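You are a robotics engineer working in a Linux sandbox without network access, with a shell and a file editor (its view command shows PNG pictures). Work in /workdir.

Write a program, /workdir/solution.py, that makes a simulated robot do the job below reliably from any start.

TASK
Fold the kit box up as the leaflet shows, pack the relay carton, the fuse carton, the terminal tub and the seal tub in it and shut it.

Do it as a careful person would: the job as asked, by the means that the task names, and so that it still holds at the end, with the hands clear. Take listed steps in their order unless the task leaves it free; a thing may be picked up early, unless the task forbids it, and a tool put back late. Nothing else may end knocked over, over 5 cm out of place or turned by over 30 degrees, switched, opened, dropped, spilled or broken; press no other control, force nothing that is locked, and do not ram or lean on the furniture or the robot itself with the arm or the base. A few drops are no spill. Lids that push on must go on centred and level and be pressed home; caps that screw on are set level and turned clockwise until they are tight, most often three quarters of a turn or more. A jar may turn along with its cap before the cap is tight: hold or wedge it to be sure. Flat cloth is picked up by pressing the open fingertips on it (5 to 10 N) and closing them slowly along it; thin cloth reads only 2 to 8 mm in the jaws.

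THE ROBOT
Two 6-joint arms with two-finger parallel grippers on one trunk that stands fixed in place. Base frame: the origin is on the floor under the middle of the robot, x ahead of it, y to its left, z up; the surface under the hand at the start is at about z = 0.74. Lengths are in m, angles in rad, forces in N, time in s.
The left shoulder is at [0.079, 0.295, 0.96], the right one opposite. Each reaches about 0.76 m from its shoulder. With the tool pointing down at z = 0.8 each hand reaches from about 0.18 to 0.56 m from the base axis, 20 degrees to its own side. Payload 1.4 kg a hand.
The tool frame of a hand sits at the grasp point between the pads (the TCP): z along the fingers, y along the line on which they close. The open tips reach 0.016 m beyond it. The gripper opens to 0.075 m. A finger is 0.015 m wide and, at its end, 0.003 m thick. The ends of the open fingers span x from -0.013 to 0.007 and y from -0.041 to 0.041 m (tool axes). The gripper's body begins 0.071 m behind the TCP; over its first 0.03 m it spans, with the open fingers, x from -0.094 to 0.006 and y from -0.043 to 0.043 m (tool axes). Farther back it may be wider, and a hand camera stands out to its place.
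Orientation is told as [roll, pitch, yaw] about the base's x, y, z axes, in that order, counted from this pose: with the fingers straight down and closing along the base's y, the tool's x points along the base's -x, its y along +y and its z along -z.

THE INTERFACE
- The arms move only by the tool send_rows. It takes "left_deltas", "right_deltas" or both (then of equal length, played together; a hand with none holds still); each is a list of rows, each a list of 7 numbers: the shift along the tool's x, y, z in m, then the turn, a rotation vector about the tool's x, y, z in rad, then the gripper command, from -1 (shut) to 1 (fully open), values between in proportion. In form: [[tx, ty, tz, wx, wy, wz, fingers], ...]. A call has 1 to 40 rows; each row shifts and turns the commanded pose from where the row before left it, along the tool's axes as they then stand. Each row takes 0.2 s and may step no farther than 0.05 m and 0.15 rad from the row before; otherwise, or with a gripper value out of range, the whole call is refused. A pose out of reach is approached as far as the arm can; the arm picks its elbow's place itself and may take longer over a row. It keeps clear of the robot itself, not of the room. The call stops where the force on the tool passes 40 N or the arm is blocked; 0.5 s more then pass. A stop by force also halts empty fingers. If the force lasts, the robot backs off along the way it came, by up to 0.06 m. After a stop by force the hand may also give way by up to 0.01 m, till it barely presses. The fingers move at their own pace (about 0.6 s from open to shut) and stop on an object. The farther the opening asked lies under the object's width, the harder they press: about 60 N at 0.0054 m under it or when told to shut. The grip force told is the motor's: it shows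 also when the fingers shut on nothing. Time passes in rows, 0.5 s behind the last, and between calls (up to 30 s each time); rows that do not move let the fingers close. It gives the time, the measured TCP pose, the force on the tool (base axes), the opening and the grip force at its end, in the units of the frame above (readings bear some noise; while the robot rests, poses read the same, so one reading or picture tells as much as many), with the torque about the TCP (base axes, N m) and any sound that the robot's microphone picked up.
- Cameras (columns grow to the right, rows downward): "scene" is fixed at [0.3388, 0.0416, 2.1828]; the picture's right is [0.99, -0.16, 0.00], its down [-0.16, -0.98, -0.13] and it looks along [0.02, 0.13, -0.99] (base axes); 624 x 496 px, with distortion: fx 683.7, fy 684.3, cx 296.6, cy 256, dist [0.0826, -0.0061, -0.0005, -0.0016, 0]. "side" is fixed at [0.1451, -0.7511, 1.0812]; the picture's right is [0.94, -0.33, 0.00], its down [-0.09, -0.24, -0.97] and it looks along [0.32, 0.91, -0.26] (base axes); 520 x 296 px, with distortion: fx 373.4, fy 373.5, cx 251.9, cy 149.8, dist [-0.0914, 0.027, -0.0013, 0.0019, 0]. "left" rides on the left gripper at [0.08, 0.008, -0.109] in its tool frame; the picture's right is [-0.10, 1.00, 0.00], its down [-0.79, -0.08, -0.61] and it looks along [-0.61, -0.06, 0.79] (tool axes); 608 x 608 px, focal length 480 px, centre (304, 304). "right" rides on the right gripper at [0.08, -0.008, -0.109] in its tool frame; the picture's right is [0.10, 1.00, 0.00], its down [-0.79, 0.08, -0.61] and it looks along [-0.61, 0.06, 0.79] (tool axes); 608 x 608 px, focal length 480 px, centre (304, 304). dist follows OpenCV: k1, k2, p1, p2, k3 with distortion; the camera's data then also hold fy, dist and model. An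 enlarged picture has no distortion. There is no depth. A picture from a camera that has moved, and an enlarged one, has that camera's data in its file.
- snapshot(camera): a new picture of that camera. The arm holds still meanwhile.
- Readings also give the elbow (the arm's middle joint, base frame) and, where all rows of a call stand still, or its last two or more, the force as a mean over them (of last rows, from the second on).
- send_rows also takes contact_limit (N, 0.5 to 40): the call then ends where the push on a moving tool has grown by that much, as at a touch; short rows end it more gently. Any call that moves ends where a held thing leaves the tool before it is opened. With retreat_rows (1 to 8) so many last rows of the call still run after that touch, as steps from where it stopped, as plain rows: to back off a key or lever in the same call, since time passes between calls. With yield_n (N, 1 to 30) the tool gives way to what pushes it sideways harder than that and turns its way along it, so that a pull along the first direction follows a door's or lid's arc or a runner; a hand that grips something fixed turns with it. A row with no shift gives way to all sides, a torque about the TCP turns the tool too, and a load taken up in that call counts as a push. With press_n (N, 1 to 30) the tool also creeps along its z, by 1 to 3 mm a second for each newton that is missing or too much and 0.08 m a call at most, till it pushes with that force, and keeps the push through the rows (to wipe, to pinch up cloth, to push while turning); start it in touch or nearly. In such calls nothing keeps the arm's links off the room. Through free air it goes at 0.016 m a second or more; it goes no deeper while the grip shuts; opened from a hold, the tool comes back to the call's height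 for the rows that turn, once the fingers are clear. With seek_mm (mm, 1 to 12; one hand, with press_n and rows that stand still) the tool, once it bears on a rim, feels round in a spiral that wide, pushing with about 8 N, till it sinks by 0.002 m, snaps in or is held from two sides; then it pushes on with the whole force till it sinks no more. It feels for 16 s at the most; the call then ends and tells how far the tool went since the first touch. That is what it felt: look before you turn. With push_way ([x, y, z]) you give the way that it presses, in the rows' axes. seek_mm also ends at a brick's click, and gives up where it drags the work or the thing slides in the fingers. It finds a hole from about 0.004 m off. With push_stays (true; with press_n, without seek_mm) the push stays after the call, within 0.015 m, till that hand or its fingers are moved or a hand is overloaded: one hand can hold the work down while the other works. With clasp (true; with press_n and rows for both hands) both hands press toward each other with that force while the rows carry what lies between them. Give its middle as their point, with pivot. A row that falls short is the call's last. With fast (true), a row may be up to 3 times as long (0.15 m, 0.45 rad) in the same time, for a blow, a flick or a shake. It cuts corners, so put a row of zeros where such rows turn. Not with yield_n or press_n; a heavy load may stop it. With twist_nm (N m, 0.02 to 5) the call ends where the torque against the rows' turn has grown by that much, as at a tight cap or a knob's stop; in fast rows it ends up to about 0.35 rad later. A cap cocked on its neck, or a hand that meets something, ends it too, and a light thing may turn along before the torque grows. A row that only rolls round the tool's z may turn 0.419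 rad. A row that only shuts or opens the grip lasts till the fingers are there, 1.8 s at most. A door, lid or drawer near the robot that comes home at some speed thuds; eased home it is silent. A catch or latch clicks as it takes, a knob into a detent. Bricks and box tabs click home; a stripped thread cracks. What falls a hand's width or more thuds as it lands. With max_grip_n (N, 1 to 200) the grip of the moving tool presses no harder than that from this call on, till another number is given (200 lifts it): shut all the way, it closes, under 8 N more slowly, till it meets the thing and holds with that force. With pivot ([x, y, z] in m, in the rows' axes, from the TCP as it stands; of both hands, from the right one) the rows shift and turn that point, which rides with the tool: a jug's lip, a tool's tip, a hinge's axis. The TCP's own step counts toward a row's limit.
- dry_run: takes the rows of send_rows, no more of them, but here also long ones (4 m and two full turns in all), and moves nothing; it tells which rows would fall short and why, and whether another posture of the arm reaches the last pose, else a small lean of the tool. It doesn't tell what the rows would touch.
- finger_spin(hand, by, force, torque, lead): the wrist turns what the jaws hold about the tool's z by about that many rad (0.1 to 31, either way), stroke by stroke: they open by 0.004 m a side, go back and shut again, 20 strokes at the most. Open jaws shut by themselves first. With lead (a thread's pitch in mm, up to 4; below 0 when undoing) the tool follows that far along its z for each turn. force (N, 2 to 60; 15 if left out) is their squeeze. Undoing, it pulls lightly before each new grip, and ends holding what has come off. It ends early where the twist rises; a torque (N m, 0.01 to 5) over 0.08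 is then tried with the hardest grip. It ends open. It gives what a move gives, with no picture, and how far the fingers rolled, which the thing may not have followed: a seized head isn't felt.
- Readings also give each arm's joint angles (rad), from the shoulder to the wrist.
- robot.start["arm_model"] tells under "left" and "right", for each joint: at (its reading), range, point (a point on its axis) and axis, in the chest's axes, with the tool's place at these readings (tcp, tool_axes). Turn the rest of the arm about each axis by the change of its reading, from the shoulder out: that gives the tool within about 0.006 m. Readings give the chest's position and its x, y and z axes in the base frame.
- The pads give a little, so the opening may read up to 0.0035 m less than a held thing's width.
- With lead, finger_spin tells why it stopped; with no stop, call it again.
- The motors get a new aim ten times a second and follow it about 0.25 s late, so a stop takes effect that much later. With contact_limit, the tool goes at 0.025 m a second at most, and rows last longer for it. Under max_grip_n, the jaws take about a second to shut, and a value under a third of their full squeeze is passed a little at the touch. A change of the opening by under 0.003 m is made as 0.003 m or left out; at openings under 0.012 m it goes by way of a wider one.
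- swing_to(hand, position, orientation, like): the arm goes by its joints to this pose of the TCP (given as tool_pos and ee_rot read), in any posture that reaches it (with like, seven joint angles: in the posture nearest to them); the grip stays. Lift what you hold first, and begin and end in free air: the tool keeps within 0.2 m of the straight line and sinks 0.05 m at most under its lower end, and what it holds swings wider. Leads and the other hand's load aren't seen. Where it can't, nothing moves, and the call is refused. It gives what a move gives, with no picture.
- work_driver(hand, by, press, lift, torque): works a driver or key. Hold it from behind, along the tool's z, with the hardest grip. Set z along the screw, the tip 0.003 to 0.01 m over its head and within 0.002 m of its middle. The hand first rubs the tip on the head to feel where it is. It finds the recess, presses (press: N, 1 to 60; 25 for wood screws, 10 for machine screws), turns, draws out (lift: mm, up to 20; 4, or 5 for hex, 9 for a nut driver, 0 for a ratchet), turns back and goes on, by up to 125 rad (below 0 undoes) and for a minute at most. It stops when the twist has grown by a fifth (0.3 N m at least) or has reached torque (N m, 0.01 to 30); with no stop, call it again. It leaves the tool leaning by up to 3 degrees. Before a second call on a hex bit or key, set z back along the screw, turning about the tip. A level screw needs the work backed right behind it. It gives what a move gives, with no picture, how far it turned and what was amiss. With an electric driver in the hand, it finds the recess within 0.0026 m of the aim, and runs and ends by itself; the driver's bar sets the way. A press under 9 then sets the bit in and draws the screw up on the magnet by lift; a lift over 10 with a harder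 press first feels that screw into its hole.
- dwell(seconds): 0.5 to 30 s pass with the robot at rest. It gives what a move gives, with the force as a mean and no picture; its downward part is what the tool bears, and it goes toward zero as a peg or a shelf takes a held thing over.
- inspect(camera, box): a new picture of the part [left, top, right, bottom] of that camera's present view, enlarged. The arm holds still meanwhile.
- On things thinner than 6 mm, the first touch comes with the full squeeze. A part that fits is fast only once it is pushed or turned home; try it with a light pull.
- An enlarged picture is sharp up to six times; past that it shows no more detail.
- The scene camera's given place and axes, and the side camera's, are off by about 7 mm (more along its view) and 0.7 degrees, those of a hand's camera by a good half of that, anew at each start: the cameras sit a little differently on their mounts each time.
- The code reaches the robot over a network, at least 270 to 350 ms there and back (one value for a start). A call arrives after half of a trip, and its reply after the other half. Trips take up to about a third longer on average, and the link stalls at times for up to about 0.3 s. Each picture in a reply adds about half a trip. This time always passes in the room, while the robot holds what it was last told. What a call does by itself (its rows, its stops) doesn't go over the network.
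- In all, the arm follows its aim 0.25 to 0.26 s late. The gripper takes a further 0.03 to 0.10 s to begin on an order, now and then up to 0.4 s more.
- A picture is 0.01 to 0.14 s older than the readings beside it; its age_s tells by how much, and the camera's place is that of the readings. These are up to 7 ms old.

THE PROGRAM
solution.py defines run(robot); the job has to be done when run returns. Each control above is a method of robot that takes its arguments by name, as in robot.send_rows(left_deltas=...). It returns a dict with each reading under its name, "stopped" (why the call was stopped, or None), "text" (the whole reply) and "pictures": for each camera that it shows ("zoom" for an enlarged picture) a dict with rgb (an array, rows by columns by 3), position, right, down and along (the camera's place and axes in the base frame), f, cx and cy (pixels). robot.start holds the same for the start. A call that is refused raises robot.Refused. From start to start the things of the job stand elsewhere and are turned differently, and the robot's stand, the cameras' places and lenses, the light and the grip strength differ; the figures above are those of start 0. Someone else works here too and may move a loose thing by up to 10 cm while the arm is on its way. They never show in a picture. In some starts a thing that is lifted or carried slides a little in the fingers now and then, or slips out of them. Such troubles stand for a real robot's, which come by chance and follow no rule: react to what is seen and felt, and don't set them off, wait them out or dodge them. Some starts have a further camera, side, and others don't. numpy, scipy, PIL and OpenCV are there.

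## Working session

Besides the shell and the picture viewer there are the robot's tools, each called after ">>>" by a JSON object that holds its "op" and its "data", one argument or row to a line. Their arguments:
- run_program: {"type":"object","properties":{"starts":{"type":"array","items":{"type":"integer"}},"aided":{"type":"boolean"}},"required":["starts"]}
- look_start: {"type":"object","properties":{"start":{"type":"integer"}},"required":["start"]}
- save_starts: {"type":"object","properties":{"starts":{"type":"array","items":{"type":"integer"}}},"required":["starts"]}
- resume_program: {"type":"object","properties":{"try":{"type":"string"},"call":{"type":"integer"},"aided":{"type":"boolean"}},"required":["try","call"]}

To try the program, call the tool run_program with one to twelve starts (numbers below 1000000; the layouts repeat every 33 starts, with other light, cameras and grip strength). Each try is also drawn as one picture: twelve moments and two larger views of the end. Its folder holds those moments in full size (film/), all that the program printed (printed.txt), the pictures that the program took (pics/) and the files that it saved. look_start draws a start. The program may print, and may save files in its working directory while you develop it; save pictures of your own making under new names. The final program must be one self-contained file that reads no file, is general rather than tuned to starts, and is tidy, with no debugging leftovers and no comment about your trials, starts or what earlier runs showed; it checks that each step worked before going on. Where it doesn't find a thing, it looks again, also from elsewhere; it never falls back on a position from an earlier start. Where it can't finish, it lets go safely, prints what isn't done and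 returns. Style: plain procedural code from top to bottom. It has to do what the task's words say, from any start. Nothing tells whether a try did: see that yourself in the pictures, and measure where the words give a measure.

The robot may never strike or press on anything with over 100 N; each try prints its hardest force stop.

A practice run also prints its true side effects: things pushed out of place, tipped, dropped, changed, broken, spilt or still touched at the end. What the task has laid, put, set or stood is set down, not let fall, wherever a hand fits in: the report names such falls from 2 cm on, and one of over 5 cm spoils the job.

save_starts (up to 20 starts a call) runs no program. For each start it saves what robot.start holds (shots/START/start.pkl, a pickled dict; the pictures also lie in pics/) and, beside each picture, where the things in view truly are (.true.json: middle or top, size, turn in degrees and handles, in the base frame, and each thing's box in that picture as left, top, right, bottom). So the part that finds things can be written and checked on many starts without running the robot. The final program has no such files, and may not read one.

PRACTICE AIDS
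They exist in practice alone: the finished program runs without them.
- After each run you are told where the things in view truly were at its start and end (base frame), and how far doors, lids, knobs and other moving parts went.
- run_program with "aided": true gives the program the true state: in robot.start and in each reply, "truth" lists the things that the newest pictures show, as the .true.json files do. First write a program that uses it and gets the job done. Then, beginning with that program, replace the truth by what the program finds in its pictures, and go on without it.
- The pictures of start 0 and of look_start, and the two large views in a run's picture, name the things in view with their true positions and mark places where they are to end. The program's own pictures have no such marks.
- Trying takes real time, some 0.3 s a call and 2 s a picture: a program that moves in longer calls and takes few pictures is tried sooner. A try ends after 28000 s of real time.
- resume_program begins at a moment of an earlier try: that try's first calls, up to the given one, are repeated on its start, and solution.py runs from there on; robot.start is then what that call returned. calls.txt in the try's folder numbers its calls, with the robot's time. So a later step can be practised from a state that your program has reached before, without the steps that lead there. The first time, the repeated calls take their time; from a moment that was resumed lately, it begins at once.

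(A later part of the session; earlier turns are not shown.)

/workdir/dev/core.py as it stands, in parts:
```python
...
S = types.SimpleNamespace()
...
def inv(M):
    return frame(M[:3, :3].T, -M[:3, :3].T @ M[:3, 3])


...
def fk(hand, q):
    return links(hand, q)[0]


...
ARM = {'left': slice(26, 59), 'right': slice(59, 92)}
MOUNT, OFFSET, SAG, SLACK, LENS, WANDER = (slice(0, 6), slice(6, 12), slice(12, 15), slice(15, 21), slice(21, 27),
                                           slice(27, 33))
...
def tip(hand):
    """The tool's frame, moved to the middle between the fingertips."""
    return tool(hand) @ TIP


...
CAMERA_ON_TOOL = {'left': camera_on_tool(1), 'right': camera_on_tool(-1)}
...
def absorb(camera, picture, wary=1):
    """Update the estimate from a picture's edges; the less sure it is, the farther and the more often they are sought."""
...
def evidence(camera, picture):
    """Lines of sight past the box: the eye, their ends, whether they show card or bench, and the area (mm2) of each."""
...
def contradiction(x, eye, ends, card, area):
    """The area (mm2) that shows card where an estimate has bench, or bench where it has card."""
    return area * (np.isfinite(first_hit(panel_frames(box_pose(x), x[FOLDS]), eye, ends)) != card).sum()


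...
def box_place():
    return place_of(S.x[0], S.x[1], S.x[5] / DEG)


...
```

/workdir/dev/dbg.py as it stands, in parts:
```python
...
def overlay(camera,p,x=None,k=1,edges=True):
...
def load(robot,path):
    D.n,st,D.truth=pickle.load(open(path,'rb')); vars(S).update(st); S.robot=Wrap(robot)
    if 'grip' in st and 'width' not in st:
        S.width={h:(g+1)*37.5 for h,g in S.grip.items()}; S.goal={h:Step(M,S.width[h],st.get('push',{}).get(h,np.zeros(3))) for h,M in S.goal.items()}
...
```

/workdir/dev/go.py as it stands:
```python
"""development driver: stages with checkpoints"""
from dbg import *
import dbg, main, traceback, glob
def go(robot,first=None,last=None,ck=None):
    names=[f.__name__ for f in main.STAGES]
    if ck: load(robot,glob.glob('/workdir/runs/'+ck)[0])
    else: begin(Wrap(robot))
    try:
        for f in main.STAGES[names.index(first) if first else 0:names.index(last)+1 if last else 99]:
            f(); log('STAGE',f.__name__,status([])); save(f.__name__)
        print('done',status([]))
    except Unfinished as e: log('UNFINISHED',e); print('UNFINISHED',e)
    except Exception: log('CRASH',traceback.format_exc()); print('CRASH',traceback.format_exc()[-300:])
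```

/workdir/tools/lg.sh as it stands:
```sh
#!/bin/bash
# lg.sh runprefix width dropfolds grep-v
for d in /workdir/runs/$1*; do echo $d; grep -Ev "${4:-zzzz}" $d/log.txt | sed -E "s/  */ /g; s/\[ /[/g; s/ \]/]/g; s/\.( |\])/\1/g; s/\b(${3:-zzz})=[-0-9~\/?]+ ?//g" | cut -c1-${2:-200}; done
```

View /workdir/view/a.jpg

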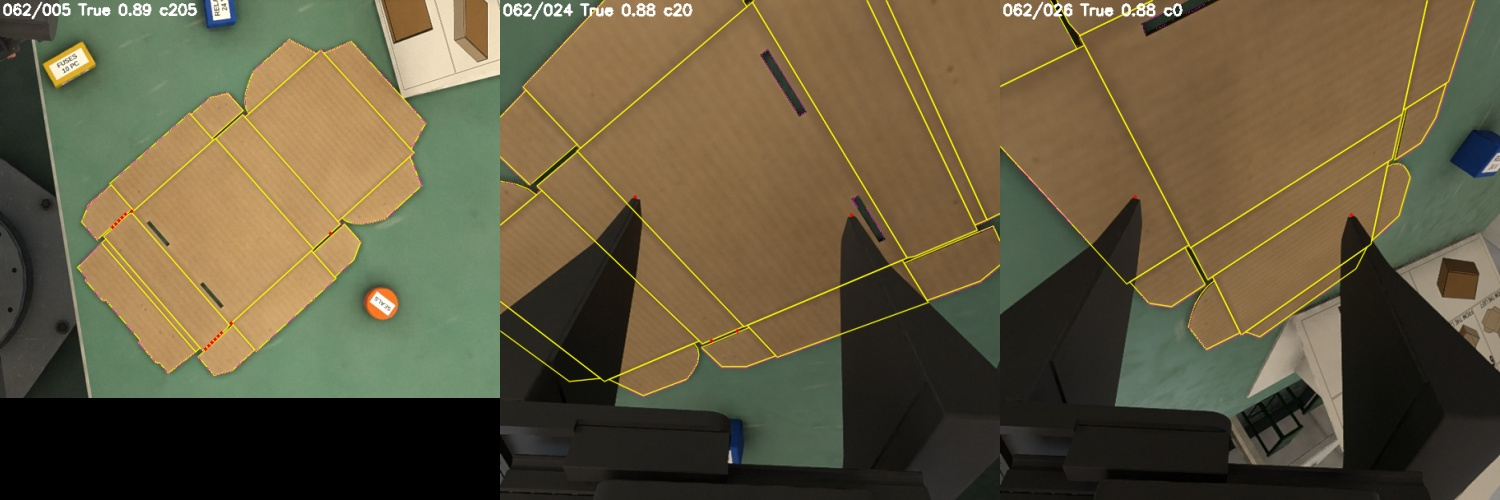

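View /workdir/view/b.png

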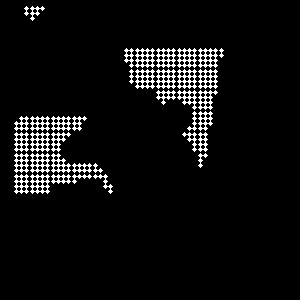

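```bash
cd /workdir; cat > /tmp/a.py <<'E'
import sys; sys.path.insert(0,'/workdir/dev')
import pickle,glob
from core import *
np.set_printoptions(precision=0,suppress=True,linewidth=200)
for run in ('062_start0','062_start6','062_start1'):
  print(run)
  for f in sorted(glob.glob('runs/%s/ov/*.pkl'%run))[5:11]:
    cam,p,a,kw,st,seen=pickle.load(open(f,'rb')); e=st['x'][ARM['right']]*1000; s=np.sqrt(np.diag(st['P']))[ARM['right']]*1000
    print(f[-7:-4],cam[0],'q',st['q']['right']*100,'mount',e[MOUNT],'off',e[OFFSET],s[OFFSET],'sag',e[SAG],'lens',e[LENS],'w',e[WANDER])
E
python3 /tmp/a.py; grep -h "look [lr]" runs/062_start[16]/log.txt | sed -E 's/ +/ /g; s/box.*//' | cut -c1-70 | paste - - - | column -t -s$'\t'
```

```text
062_start0
019 r q [ 56.  87. -65. -48. -13.   5.] mount [0. 0. 0. 0. 0. 0.] off [0. 0. 0. 0. 0. 0.] [20. 20. 20. 70. 40. 60.] sag [0. 4. 8.] lens [ 2. -3.  4.  1.  1.  1.] w [0. 0. 0. 0. 0. 0.]
022 r q [ 40. 102. -65. -50. -40.  68.] mount [-7. -6. -1.  2. -3.  0.] off [  5.  -5.  -4. -60.   0. -57.] [18. 18. 19. 24. 12. 20.] sag [-1.  4.  8.] lens [ 2. -2.  4.  2.  1. -1.] w [ 0. -0. -0. -0.  0. -0.]
024 r q [ 73.  92. -63. -38.  12. -61.] mount [ -7. -12.   2.  -3.  -3.   0.] off [  5.  -1.  -5. -67.  -4. -54.] [13. 17. 19. 20.  9. 14.] sag [-0.  3.  7.] lens [ 2. -2.  4.  2.  0. -1.] w [-0. -0.  0.  0.  0. -0.]
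026 r q [ 31.  88. -23. -87. -58.  26.] mount [ -3. -13.  -4.  -9.  -8.  -0.] off [ -4.  -2.  -3. -45. -13. -64.] [12. 17. 19. 19.  9. 13.] sag [-0.  3.  4.] lens [ 2. -3.  4. -1.  4. -1.] w [-0.  0.  0.  0.  0. -0.]
028 s q [ 23. -39.  74. -31.  -0. -94.] mount [ -4. -15.  -8.  -6.  -7.   0.] off [  6.  -2. -22. -28.  -6. -50.] [10. 16. 17. 16.  8.  8.] sag [-0.  2.  3.] lens [ 2. -3.  4. -1.  4. -1.] w [ 0. -0. -0. -0.  0.  0.]
062_start6
019 r q [ 54.  73. -40. -59. -13.   3.] mount [0. 0. 0. 0. 0. 0.] off [0. 0. 0. 0. 0. 0.] [20. 20. 20. 70. 40. 60.] sag [0. 4. 8.] lens [-1. -1. -1.  1.  0. -8.] w [0. 0. 0. 0. 0. 0.]
022 r q [ 39.  89. -41. -67. -39.  54.] mount [-6. -7.  0.  3. -2. -1.] off [-8. -3. -1. -7. -7. 57.] [18. 18. 19. 24. 12. 20.] sag [-0.  4.  8.] lens [-1. -1. -1.  1.  0. -7.] w [-0. -0. -0. -0. -0.  0.]
024 r q [ 74.  80. -40. -53.  12. -73.] mount [ -5. -10.  -1.   2.  -2.  -0.] off [-5. -3. -4. -5. -7. 62.] [14. 17. 18. 21.  9. 16.] sag [-0.  4.  8.] lens [-1. -1. -1.  1. -1. -8.] w [-0.  0. -0. -0.  0.  0.]
026 r q [ 30.  81.  -6. -96. -58.  12.] mount [-6. -8. -3. -0. -3. -1.] off [-16.  -3.  -8.   6.  -9.  50.] [11. 17. 17. 19.  7. 10.] sag [0. 3. 8.] lens [-2. -1. -1.  2.  3. -6.] w [0. 0. 0. 0. 0. 0.]
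028 s q [  26.  -40.   74.  -35.    1. -103.] mount [  0. -15.  -2.  -5.  -9.  -0.] off [ -6.  -0.  -9.  -1. -12.  66.] [10. 16. 15. 12.  6.  7.] sag [1. 3. 8.] lens [-2. -1. -1.  2.  4. -6.] w [-0. -0.  0.  0. -0.  0.]
107 s q [  26.  -39.   74.  -35.    0. -104.] mount [ -1. -15.  -2.  -5.  -9.  -0.] off [ -6.  -0.  -9.  -1. -12.  66.] [10. 16. 15. 12.  6.  7.] sag [1. 3. 8.] lens [-2. -1. -1.  2.  4. -6.] w [-0. -0.  0.  0. -0.  0.]
062_start1
019 r q [ 20.  32.  23. -75. -20. -31.] mount [0. 0. 0. 0. 0. 0.] off [0. 0. 0. 0. 0. 0.] [20. 20. 20. 70. 40. 60.] sag [0. 4. 8.] lens [ 2. -2. -4.  1.  1.  2.] w [0. 0. 0. 0. 0. 0.]
022 r q [  6.  52.  22. -83. -39.  24.] mount [ 12. -12.   4.   4.   3.   0.] off [ -3.   0.  -1.  43. -32.  -2.] [18. 18. 19. 25. 11. 20.] sag [0. 4. 8.] lens [ 2. -2. -4.  2.  2.  3.] w [-0.  0. -0.  0. -0. -0.]
024 r q [ 51.  22.  48. -92.  12. -90.] mount [13. -9.  8.  7.  5.  0.] off [  1.  -1.  12.  33. -24.   0.] [14. 16. 16. 19.  9. 15.] sag [-1.  5.  8.] lens [ 2. -3. -4. -2.  2.  3.] w [ 0. -0.  0.  0.  0. -0.]
026 r q [-10.  59.  35. -93. -57. -29.] mount [12. -6.  1.  3.  7. -1.] off [-13.   0.   4.  63. -33. -23.] [11. 15. 14. 15.  8. 10.] sag [-2.  3.  7.] lens [ 2. -3. -4. -5. -1.  2.] w [ 0.  0. -0. -0. -0. -0.]
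028 s q [ 31. -52.  79. -36.   4. -90.] mount [12. -7.  0.  3.  6. -0.] off [-11.   6.  -0.  66. -32. -20.] [10. 15. 12. 11.  6.  7.] sag [-2.  2.  6.] lens [ 2. -3. -4. -4.  0.  3.] w [-0.  0.  0.  0. -0. -0.]
100 s q [ 32. -52.  79. -36.   4. -88.] mount [11. -7.  0.  3.  6. -0.] off [-10.   6.  -0.  66. -32. -20.] [10. 15. 12. 11.  6.  7.] sag [-2.  2.  6.] lens [ 2. -3. -4. -4.  0.  3.] w [-0.  0.  0.  0. -0. -0.]bash: column: command not found
```

```bash
cd /workdir; for r in 1 6; do grep -h "look [lr]" runs/062_start$r/log.txt | sed -E 's/ +/ /g; s/box.*//; s/look //; s/True fit//' | cut -c1-70 | paste - - - ; done; tools/lg.sh 062_start6 190 'rbe|lbe' 'travel|look|ITEM|pick|put|wait|settle' | head -40;  grep -h "ITEM" runs/062_start6/log.txt | sed -n '5,12p'
```

```text
[8] left  0.86 n429 r20 c0 [-13.4 13.5 -5.1] 	[11] left  0.90 n429 r9 c0 [1.7 1.1 1.8] 	[13] left  0.84 n391 r7 c0 [ 0.4 2.1 -1.4] 
[15] left  0.87 n327 r7 c12 [-0.1 0.2 -0.2] 	[19] right  0.79 n482 r20 c0 [13.1 6.1 2.9] 	[22] right  0.93 n428 r8 c0 [-1.8 -1. 1. ] 
[24] right  0.89 n369 r8 c0 [-2.3 0.4 -2.4] 	[26] right  0.85 n325 r6 c0 [ 0.9 -0.7 -1.2] 	[102] left  0.91 n277 r7 c0 [0.3 0.2 0.2] 
[104] right  0.91 n289 r6 c0 [-1.2 -0. 0.1] 	[122] left  0.87 n387 r6 c0 [0.5 0.9 2.6] 	[124] left  0.90 n412 r6 c0 [ 0.3 -0.6 0.3] 
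[126] left  0.85 n434 r5 c0 [-0.6 -0. -0.7] 	[129] right  0.82 n477 r5 c0 [-1.2 -1.2 -0.2] 	[131] right  0.96 n428 r5 c0 [-0.2 -0.4 -0.5] 
[133] right  0.91 n414 r5 c12 [-0.5 0.1 -0. ] 		
[8] left  0.94 n281 r20 c0 [ 0.3 -6.4 2.8] 	[11] left  0.94 n215 r9 c0 [-0.7 -0.3 -0.1] 	[13] left  0.91 n536 r8 c10 [ 0.6 0.2 -0.9] 
[15] left  0.91 n307 r6 c0 [ 0.7 0.3 -0.3] 	[19] right  0.85 n404 r20 c0 [-5.7 -8.2 4.5] 	[22] right  0.97 n301 r9 c0 [ 1. -1.2 -0.3] 
[24] right  0.97 n513 r8 c0 [-0. 0.2 -1.3] 	[26] right  0.85 n358 r7 c0 [ 0.8 -0.9 1.5] 	[109] left  0.93 n282 r12 c0 [-1.3 -0.6 0.3] 
[111] right  0.95 n281 r6 c0 [0.3 1.1 0.2] 	[129] left  0.95 n278 r6 c0 [-0.2 -1.1 -0.4] 	[131] right  0.85 n312 r5 c0 [ 0.6 -0.3 -0.1] 
[149] left  0.78 n452 r6 c0 [-0.8 -0.2 -0.2] 	[151] left  0.92 n441 r5 c0 [-0.8 -0.9 -0.2] 	[153] left  0.86 n332 r5 c0 [ 0.2 0.5 -1.5] 
[156] right  0.75 n476 r5 c0 [0.4 0.4 0.3] 	[158] right  0.86 n441 r5 c0 [ 0. -0.9 0.7] 	[160] right  0.82 n358 r5 c0 [-0.7 0.4 -1.1] 
/workdir/runs/062_start6
[34] aside terminal tub Grasp(hand='right', turn=90, tilt=0, roll=0) to [0.4 -0.4 0.7] | (479 -29 741 y4 t0) t48 real 56
[51] aside relay carton Grasp(hand='left', turn=0, tilt=0, roll=0) to [0.4 0.4 0.7] | (479 -29 741 y4 t0) t80 real 87
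[67] aside fuse carton Grasp(hand='left', turn=180, tilt=0, roll=0) to [0.4 0.5 0.7] | (479 -29 741 y4 t0) t106 real 118
[83] aside seal tub Grasp(hand='right', turn=180, tilt=32, roll=0) to [0.5 -0.4 0.7] | (479 -29 741 y4 t0) t134 real 151
[91] aside seal tub Grasp(hand='right', turn=90, tilt=0, roll=-8) to [0.5 -0.4 0.7] | (479 -29 741 y4 t0) t146 real 164
[107] carry 11 of 18 {'left': ((-50, 267.3), 90), 'right': ((48, -159.2), -90)} {'left': (np.int64(11), 28), 'right': (np.int64(15), 14)} | (479 -29 741 y4 t0) t176 real 196
[112] carry_blank L[-55.9 259.9 5.8] e[-5.3 3.4 0.6] F[-3 1 11] w36 R[44.1 -150.2 4.1] e[-3.6 -1.8 0.2] F[-6 -2 7] w36 | (479 -29 741 y4 t0)
[113] carry_blank L[-56.2 257.8 5.9] e[-5.6 8.3 0.7] F[-5 9 10] w36 R[39.9 -129.8 4.5] e[-7.8 11.5 0.5] F[-5 -4 4] w36 | (476 -19 742 y4 t0)
[114] carry_blank L[-55 254.3 12.2] e[-4.4 4.9 -3] F[-3 6 -2] w37 R[42.1 -130.1 7.7] e[-5.6 11.2 -6.2] F[2 -5 -2] w36 | lid=1 (479 -22 742 y4 t0)
[115] carry_blank L[-52.3 248.4 15.5] e[-1.7 -1.1 0.3] F[-2 4 0] w36 R[50.5 -136.9 14.1] e[2.8 4.4 0.2] F[2 -2 -2] w36 | front=2 lid=3 (446 -45 743 y-50 t1)
[118] carry_blank L[-50.3 257.7 8.3] e[0.3 -1.8 1] F[-5 -7 1] w36 R[48.1 -151.8 4.6] e[0.4 -0.4 -1.3] F[0 4 -1] w36 | (442 -46 742 y-51 t0)
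[119] carry_blank L[-47.9 261.8 59.3] e[2.7 0.3 9.1] F[-4 -5 -1] w36 R[48.1 -154.2 48.7] e[0.4 -0.8 -0.3] F[0 -1 -2] w36 | (442 -46 742 y-51 t0)
[127] carry 8 of 8 {'left': ((-129.3, 45), 180), 'right': ((129.3, 45), 0)} {'left': (np.int64(8), 0), 'right': (np.int64(8), 28)} | (442 -46 742 y-51 t0) t215 real 250
[132] carry_blank L[-124.6 45.7 3.1] e[-6.1 0.7 0.6] F[-3 -1 6] w35 R[118.9 39.1 5.1] e[0.5 -5.3 -0.1] F[1 0 9] w36 | (442 -46 742 y-51 t0)
[133] carry_blank L[-107.1 49.9 4.4] e[4.3 4.9 1.9] F[-9 -2 5] w36 R[110.1 38.8 5] e[-1.3 -5.6 -0.2] F[8 1 2] w37 | (445 -48 742 y-52 t0)
[134] carry_blank L[-108.4 48.3 9.7] e[3.1 3.3 -2.8] F[-6 1 -2] w36 R[109.3 37.3 6.7] e[-2.2 -7.1 -8.5] F[6 0 -2] w37 | (443 -48 744 y-52 t1)
[135] carry_blank L[-109.2 48.1 14.3] e[2.2 3.1 1.8] F[-7 -7 1] w36 R[108.5 40.9 11.4] e[-3 -3.5 -3.8] F[3 3 -3] w37 | (449 0 749 y-90 t1)
[138] carry_blank L[-114.5 45.9 4.6] e[7 0.9 0.1] F[4 11 -2] w35 R[117.5 44.1 6.5] e[-4 -0.3 -0.8] F[-3 3 0] w36 | (449 -3 742 y-89 t0)
[139] carry_blank L[-124 43.3 44.3] e[-0.5 -1.7 -3.2] F[0 -2 -2] w35 R[122.1 43.6 48.5] e[-1.3 -0.8 -1.7] F[-1 0 -2] w36 | (449 -3 742 y-89 t0)
[163] STAGE make_ready | (449 -3 742 y-89 t0)
[163] CHECKPOINT make_ready call 163 clock 289.9 real 322
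[36] ITEM terminal tub [ 296.8 -264.7  754. ] y7 (40, 40, 26) m0.9 true ([0.305, -0.255, 0.753], -67.0, 0)
[47] ITEM relay carton [328.8 220.3 756. ] y158 (46, 34, 30) m0.6 true ([0.337, 0.228, 0.755], 158.0, 0)
[48] ITEM fuse carton [469.8 309.4 751. ] y13 (55, 32, 20) m0.8 true ([0.478, 0.318, 0.75], 13.0, 0)
[49] ITEM terminal tub [ 393.2 -384.2  754. ] y-1 (40, 40, 26) m0.6 true ([0.402, -0.379, 0.753], 7.0, 0)
[50] ITEM seal tub [ 618.3 -222.   752. ] y-11 (36, 36, 22) m0.7 true ([0.629, -0.216, 0.751], -70.0, 0)
[53] ITEM relay carton [327.3 221.7 756. ] y-22 (46, 34, 30) m0.9 true ([0.337, 0.228, 0.755], 158.0, 0)
[63] ITEM relay carton [400.7 386.1 756. ] y14 (46, 34, 30) m0.7 true ([0.409, 0.395, 0.755], -166.0, 0)
[64] ITEM fuse carton [469.9 309.4 751. ] y13 (55, 32, 20) m0.8 true ([0.478, 0.318, 0.75], 13.0, 0)
```

```bash
cd /workdir; cat > /tmp/a.py <<'E'
import sys; sys.path.insert(0,'/workdir/dev')
import pickle,glob
from core import *
np.set_printoptions(precision=1,suppress=True,linewidth=200)
cam,p,a,kw,st,seen=pickle.load(open('runs/062_start0/ov/024.pkl','rb')); vars(S).update(st)
print(p.get('age_s'), p['position'], (fk('right',S.q['right'])@CAMERA_ON_TOOL['right'])[:3,3]*1000)
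for wary in (1,1,2):
    S.x,S.P=st['x'].copy(),st['P'].copy(); t0=(inv(box_place())@tip(cam))[:3,3]; c0=contradiction(S.x,*evidence(cam,p)); ok=absorb(cam,p,wary)
    print(ok,S.last_fit,c0,contradiction(S.x,*evidence(cam,p)),((inv(box_place())@tip(cam))[:3,3]-t0)*1000); print((S.x-st['x'])[ARM[cam]]/np.sqrt(np.diag(st['P']))[ARM[cam]])
S.x,S.P=st['x'].copy(),st['P'].copy()
import dbg; cv2.imwrite('view/a.jpg',dbg.overlay(cam,p))
E
python3 /tmp/a.py; grep -E '^\[(2[0-6])\]' runs/062_start0/log.txt | grep TEXT; sed -n '22,25p' runs/062_start0/calls.txt | cut -c1-200
```

```text
0.025 [ 0.4 -0.1  1. ] [410.7 -97.2 976.3]
False (np.float64(0.2834951642796374), 402, np.float64(7.399799725145632)) 4372.62602060858 4372.62602060858 [0. 0. 0.]
[0. 0. 0. 0. 0. 0. 0. 0. 0. 0. 0. 0. 0. 0. 0. 0. 0. 0. 0. 0. 0. 0. 0. 0. 0. 0. 0. 0. 0. 0. 0. 0. 0.]
False (np.float64(0.28919231976809945), 402, np.float64(7.399799725145632)) 4372.62602060858 4372.62602060858 [0. 0. 0.]
[0. 0. 0. 0. 0. 0. 0. 0. 0. 0. 0. 0. 0. 0. 0. 0. 0. 0. 0. 0. 0. 0. 0. 0. 0. 0. 0. 0. 0. 0. 0. 0. 0.]
True (np.float64(0.8750182486460361), 402, np.float64(14.799599450291264)) 4372.62602060858 19.563851927358172 [  5.7 -21.3 -17.1]
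[ 1.7 -2.3 -1.5 -2.7 -2.1  0.3  1.5  0.5  0.8  1.2 -1.2  2.8  0.1 -0.6 -2.   0.6 -1.3  6.8 -5.8  0.2 -0.4 -3.3 -1.5  0.3 -1.5  3.4  0.6  0.1  3.9  5.7  4.8 -0.2 -0.4]
22 36.9 s snapshot
23 42.0 s send_rows
24 42.4 s snapshot
25 46.7 s send_rows
```

```bash
cd /workdir; ls; ls dev tools; wc -l dev/*.py; cat solution.py
```

```text
dev
pics
runs
shots
solution.py
start0
tools
view
dev:
__pycache__
box.py
clash.py
core.py
dbg.py
exp.py
fake.py
go.py
items.py
kin.py
main.py
moves.py
steps.py

tools:
col.py
evshow.py
evtest.py
fitpose.py
flapsearch.py
fric.py
fric2.py
geo.py
hid.py
holder.py
holdsearch.py
itemcrops.py
itemtest.py
kfit.py
kinfit.py
last.sh
lg.sh
meet.py
mont.py
plan2.py
plans.py
plantest.py
pnp.py
posemap.py
probes.py
prof.py
record.py
rect.py
refit.py
reh.py
sheet.py
surveytest.py
tips.py
wing150.py
wingsearch.py
    83 dev/box.py
    29 dev/clash.py
   892 dev/core.py
   105 dev/dbg.py
    23 dev/exp.py
    78 dev/fake.py
    13 dev/go.py
   244 dev/items.py
    48 dev/kin.py
    95 dev/main.py
   188 dev/moves.py
   392 dev/steps.py
  2190 total
import sys; sys.path.insert(0,'/workdir/dev')
from go import *
def run(robot): go(robot,last='make_ready')
```

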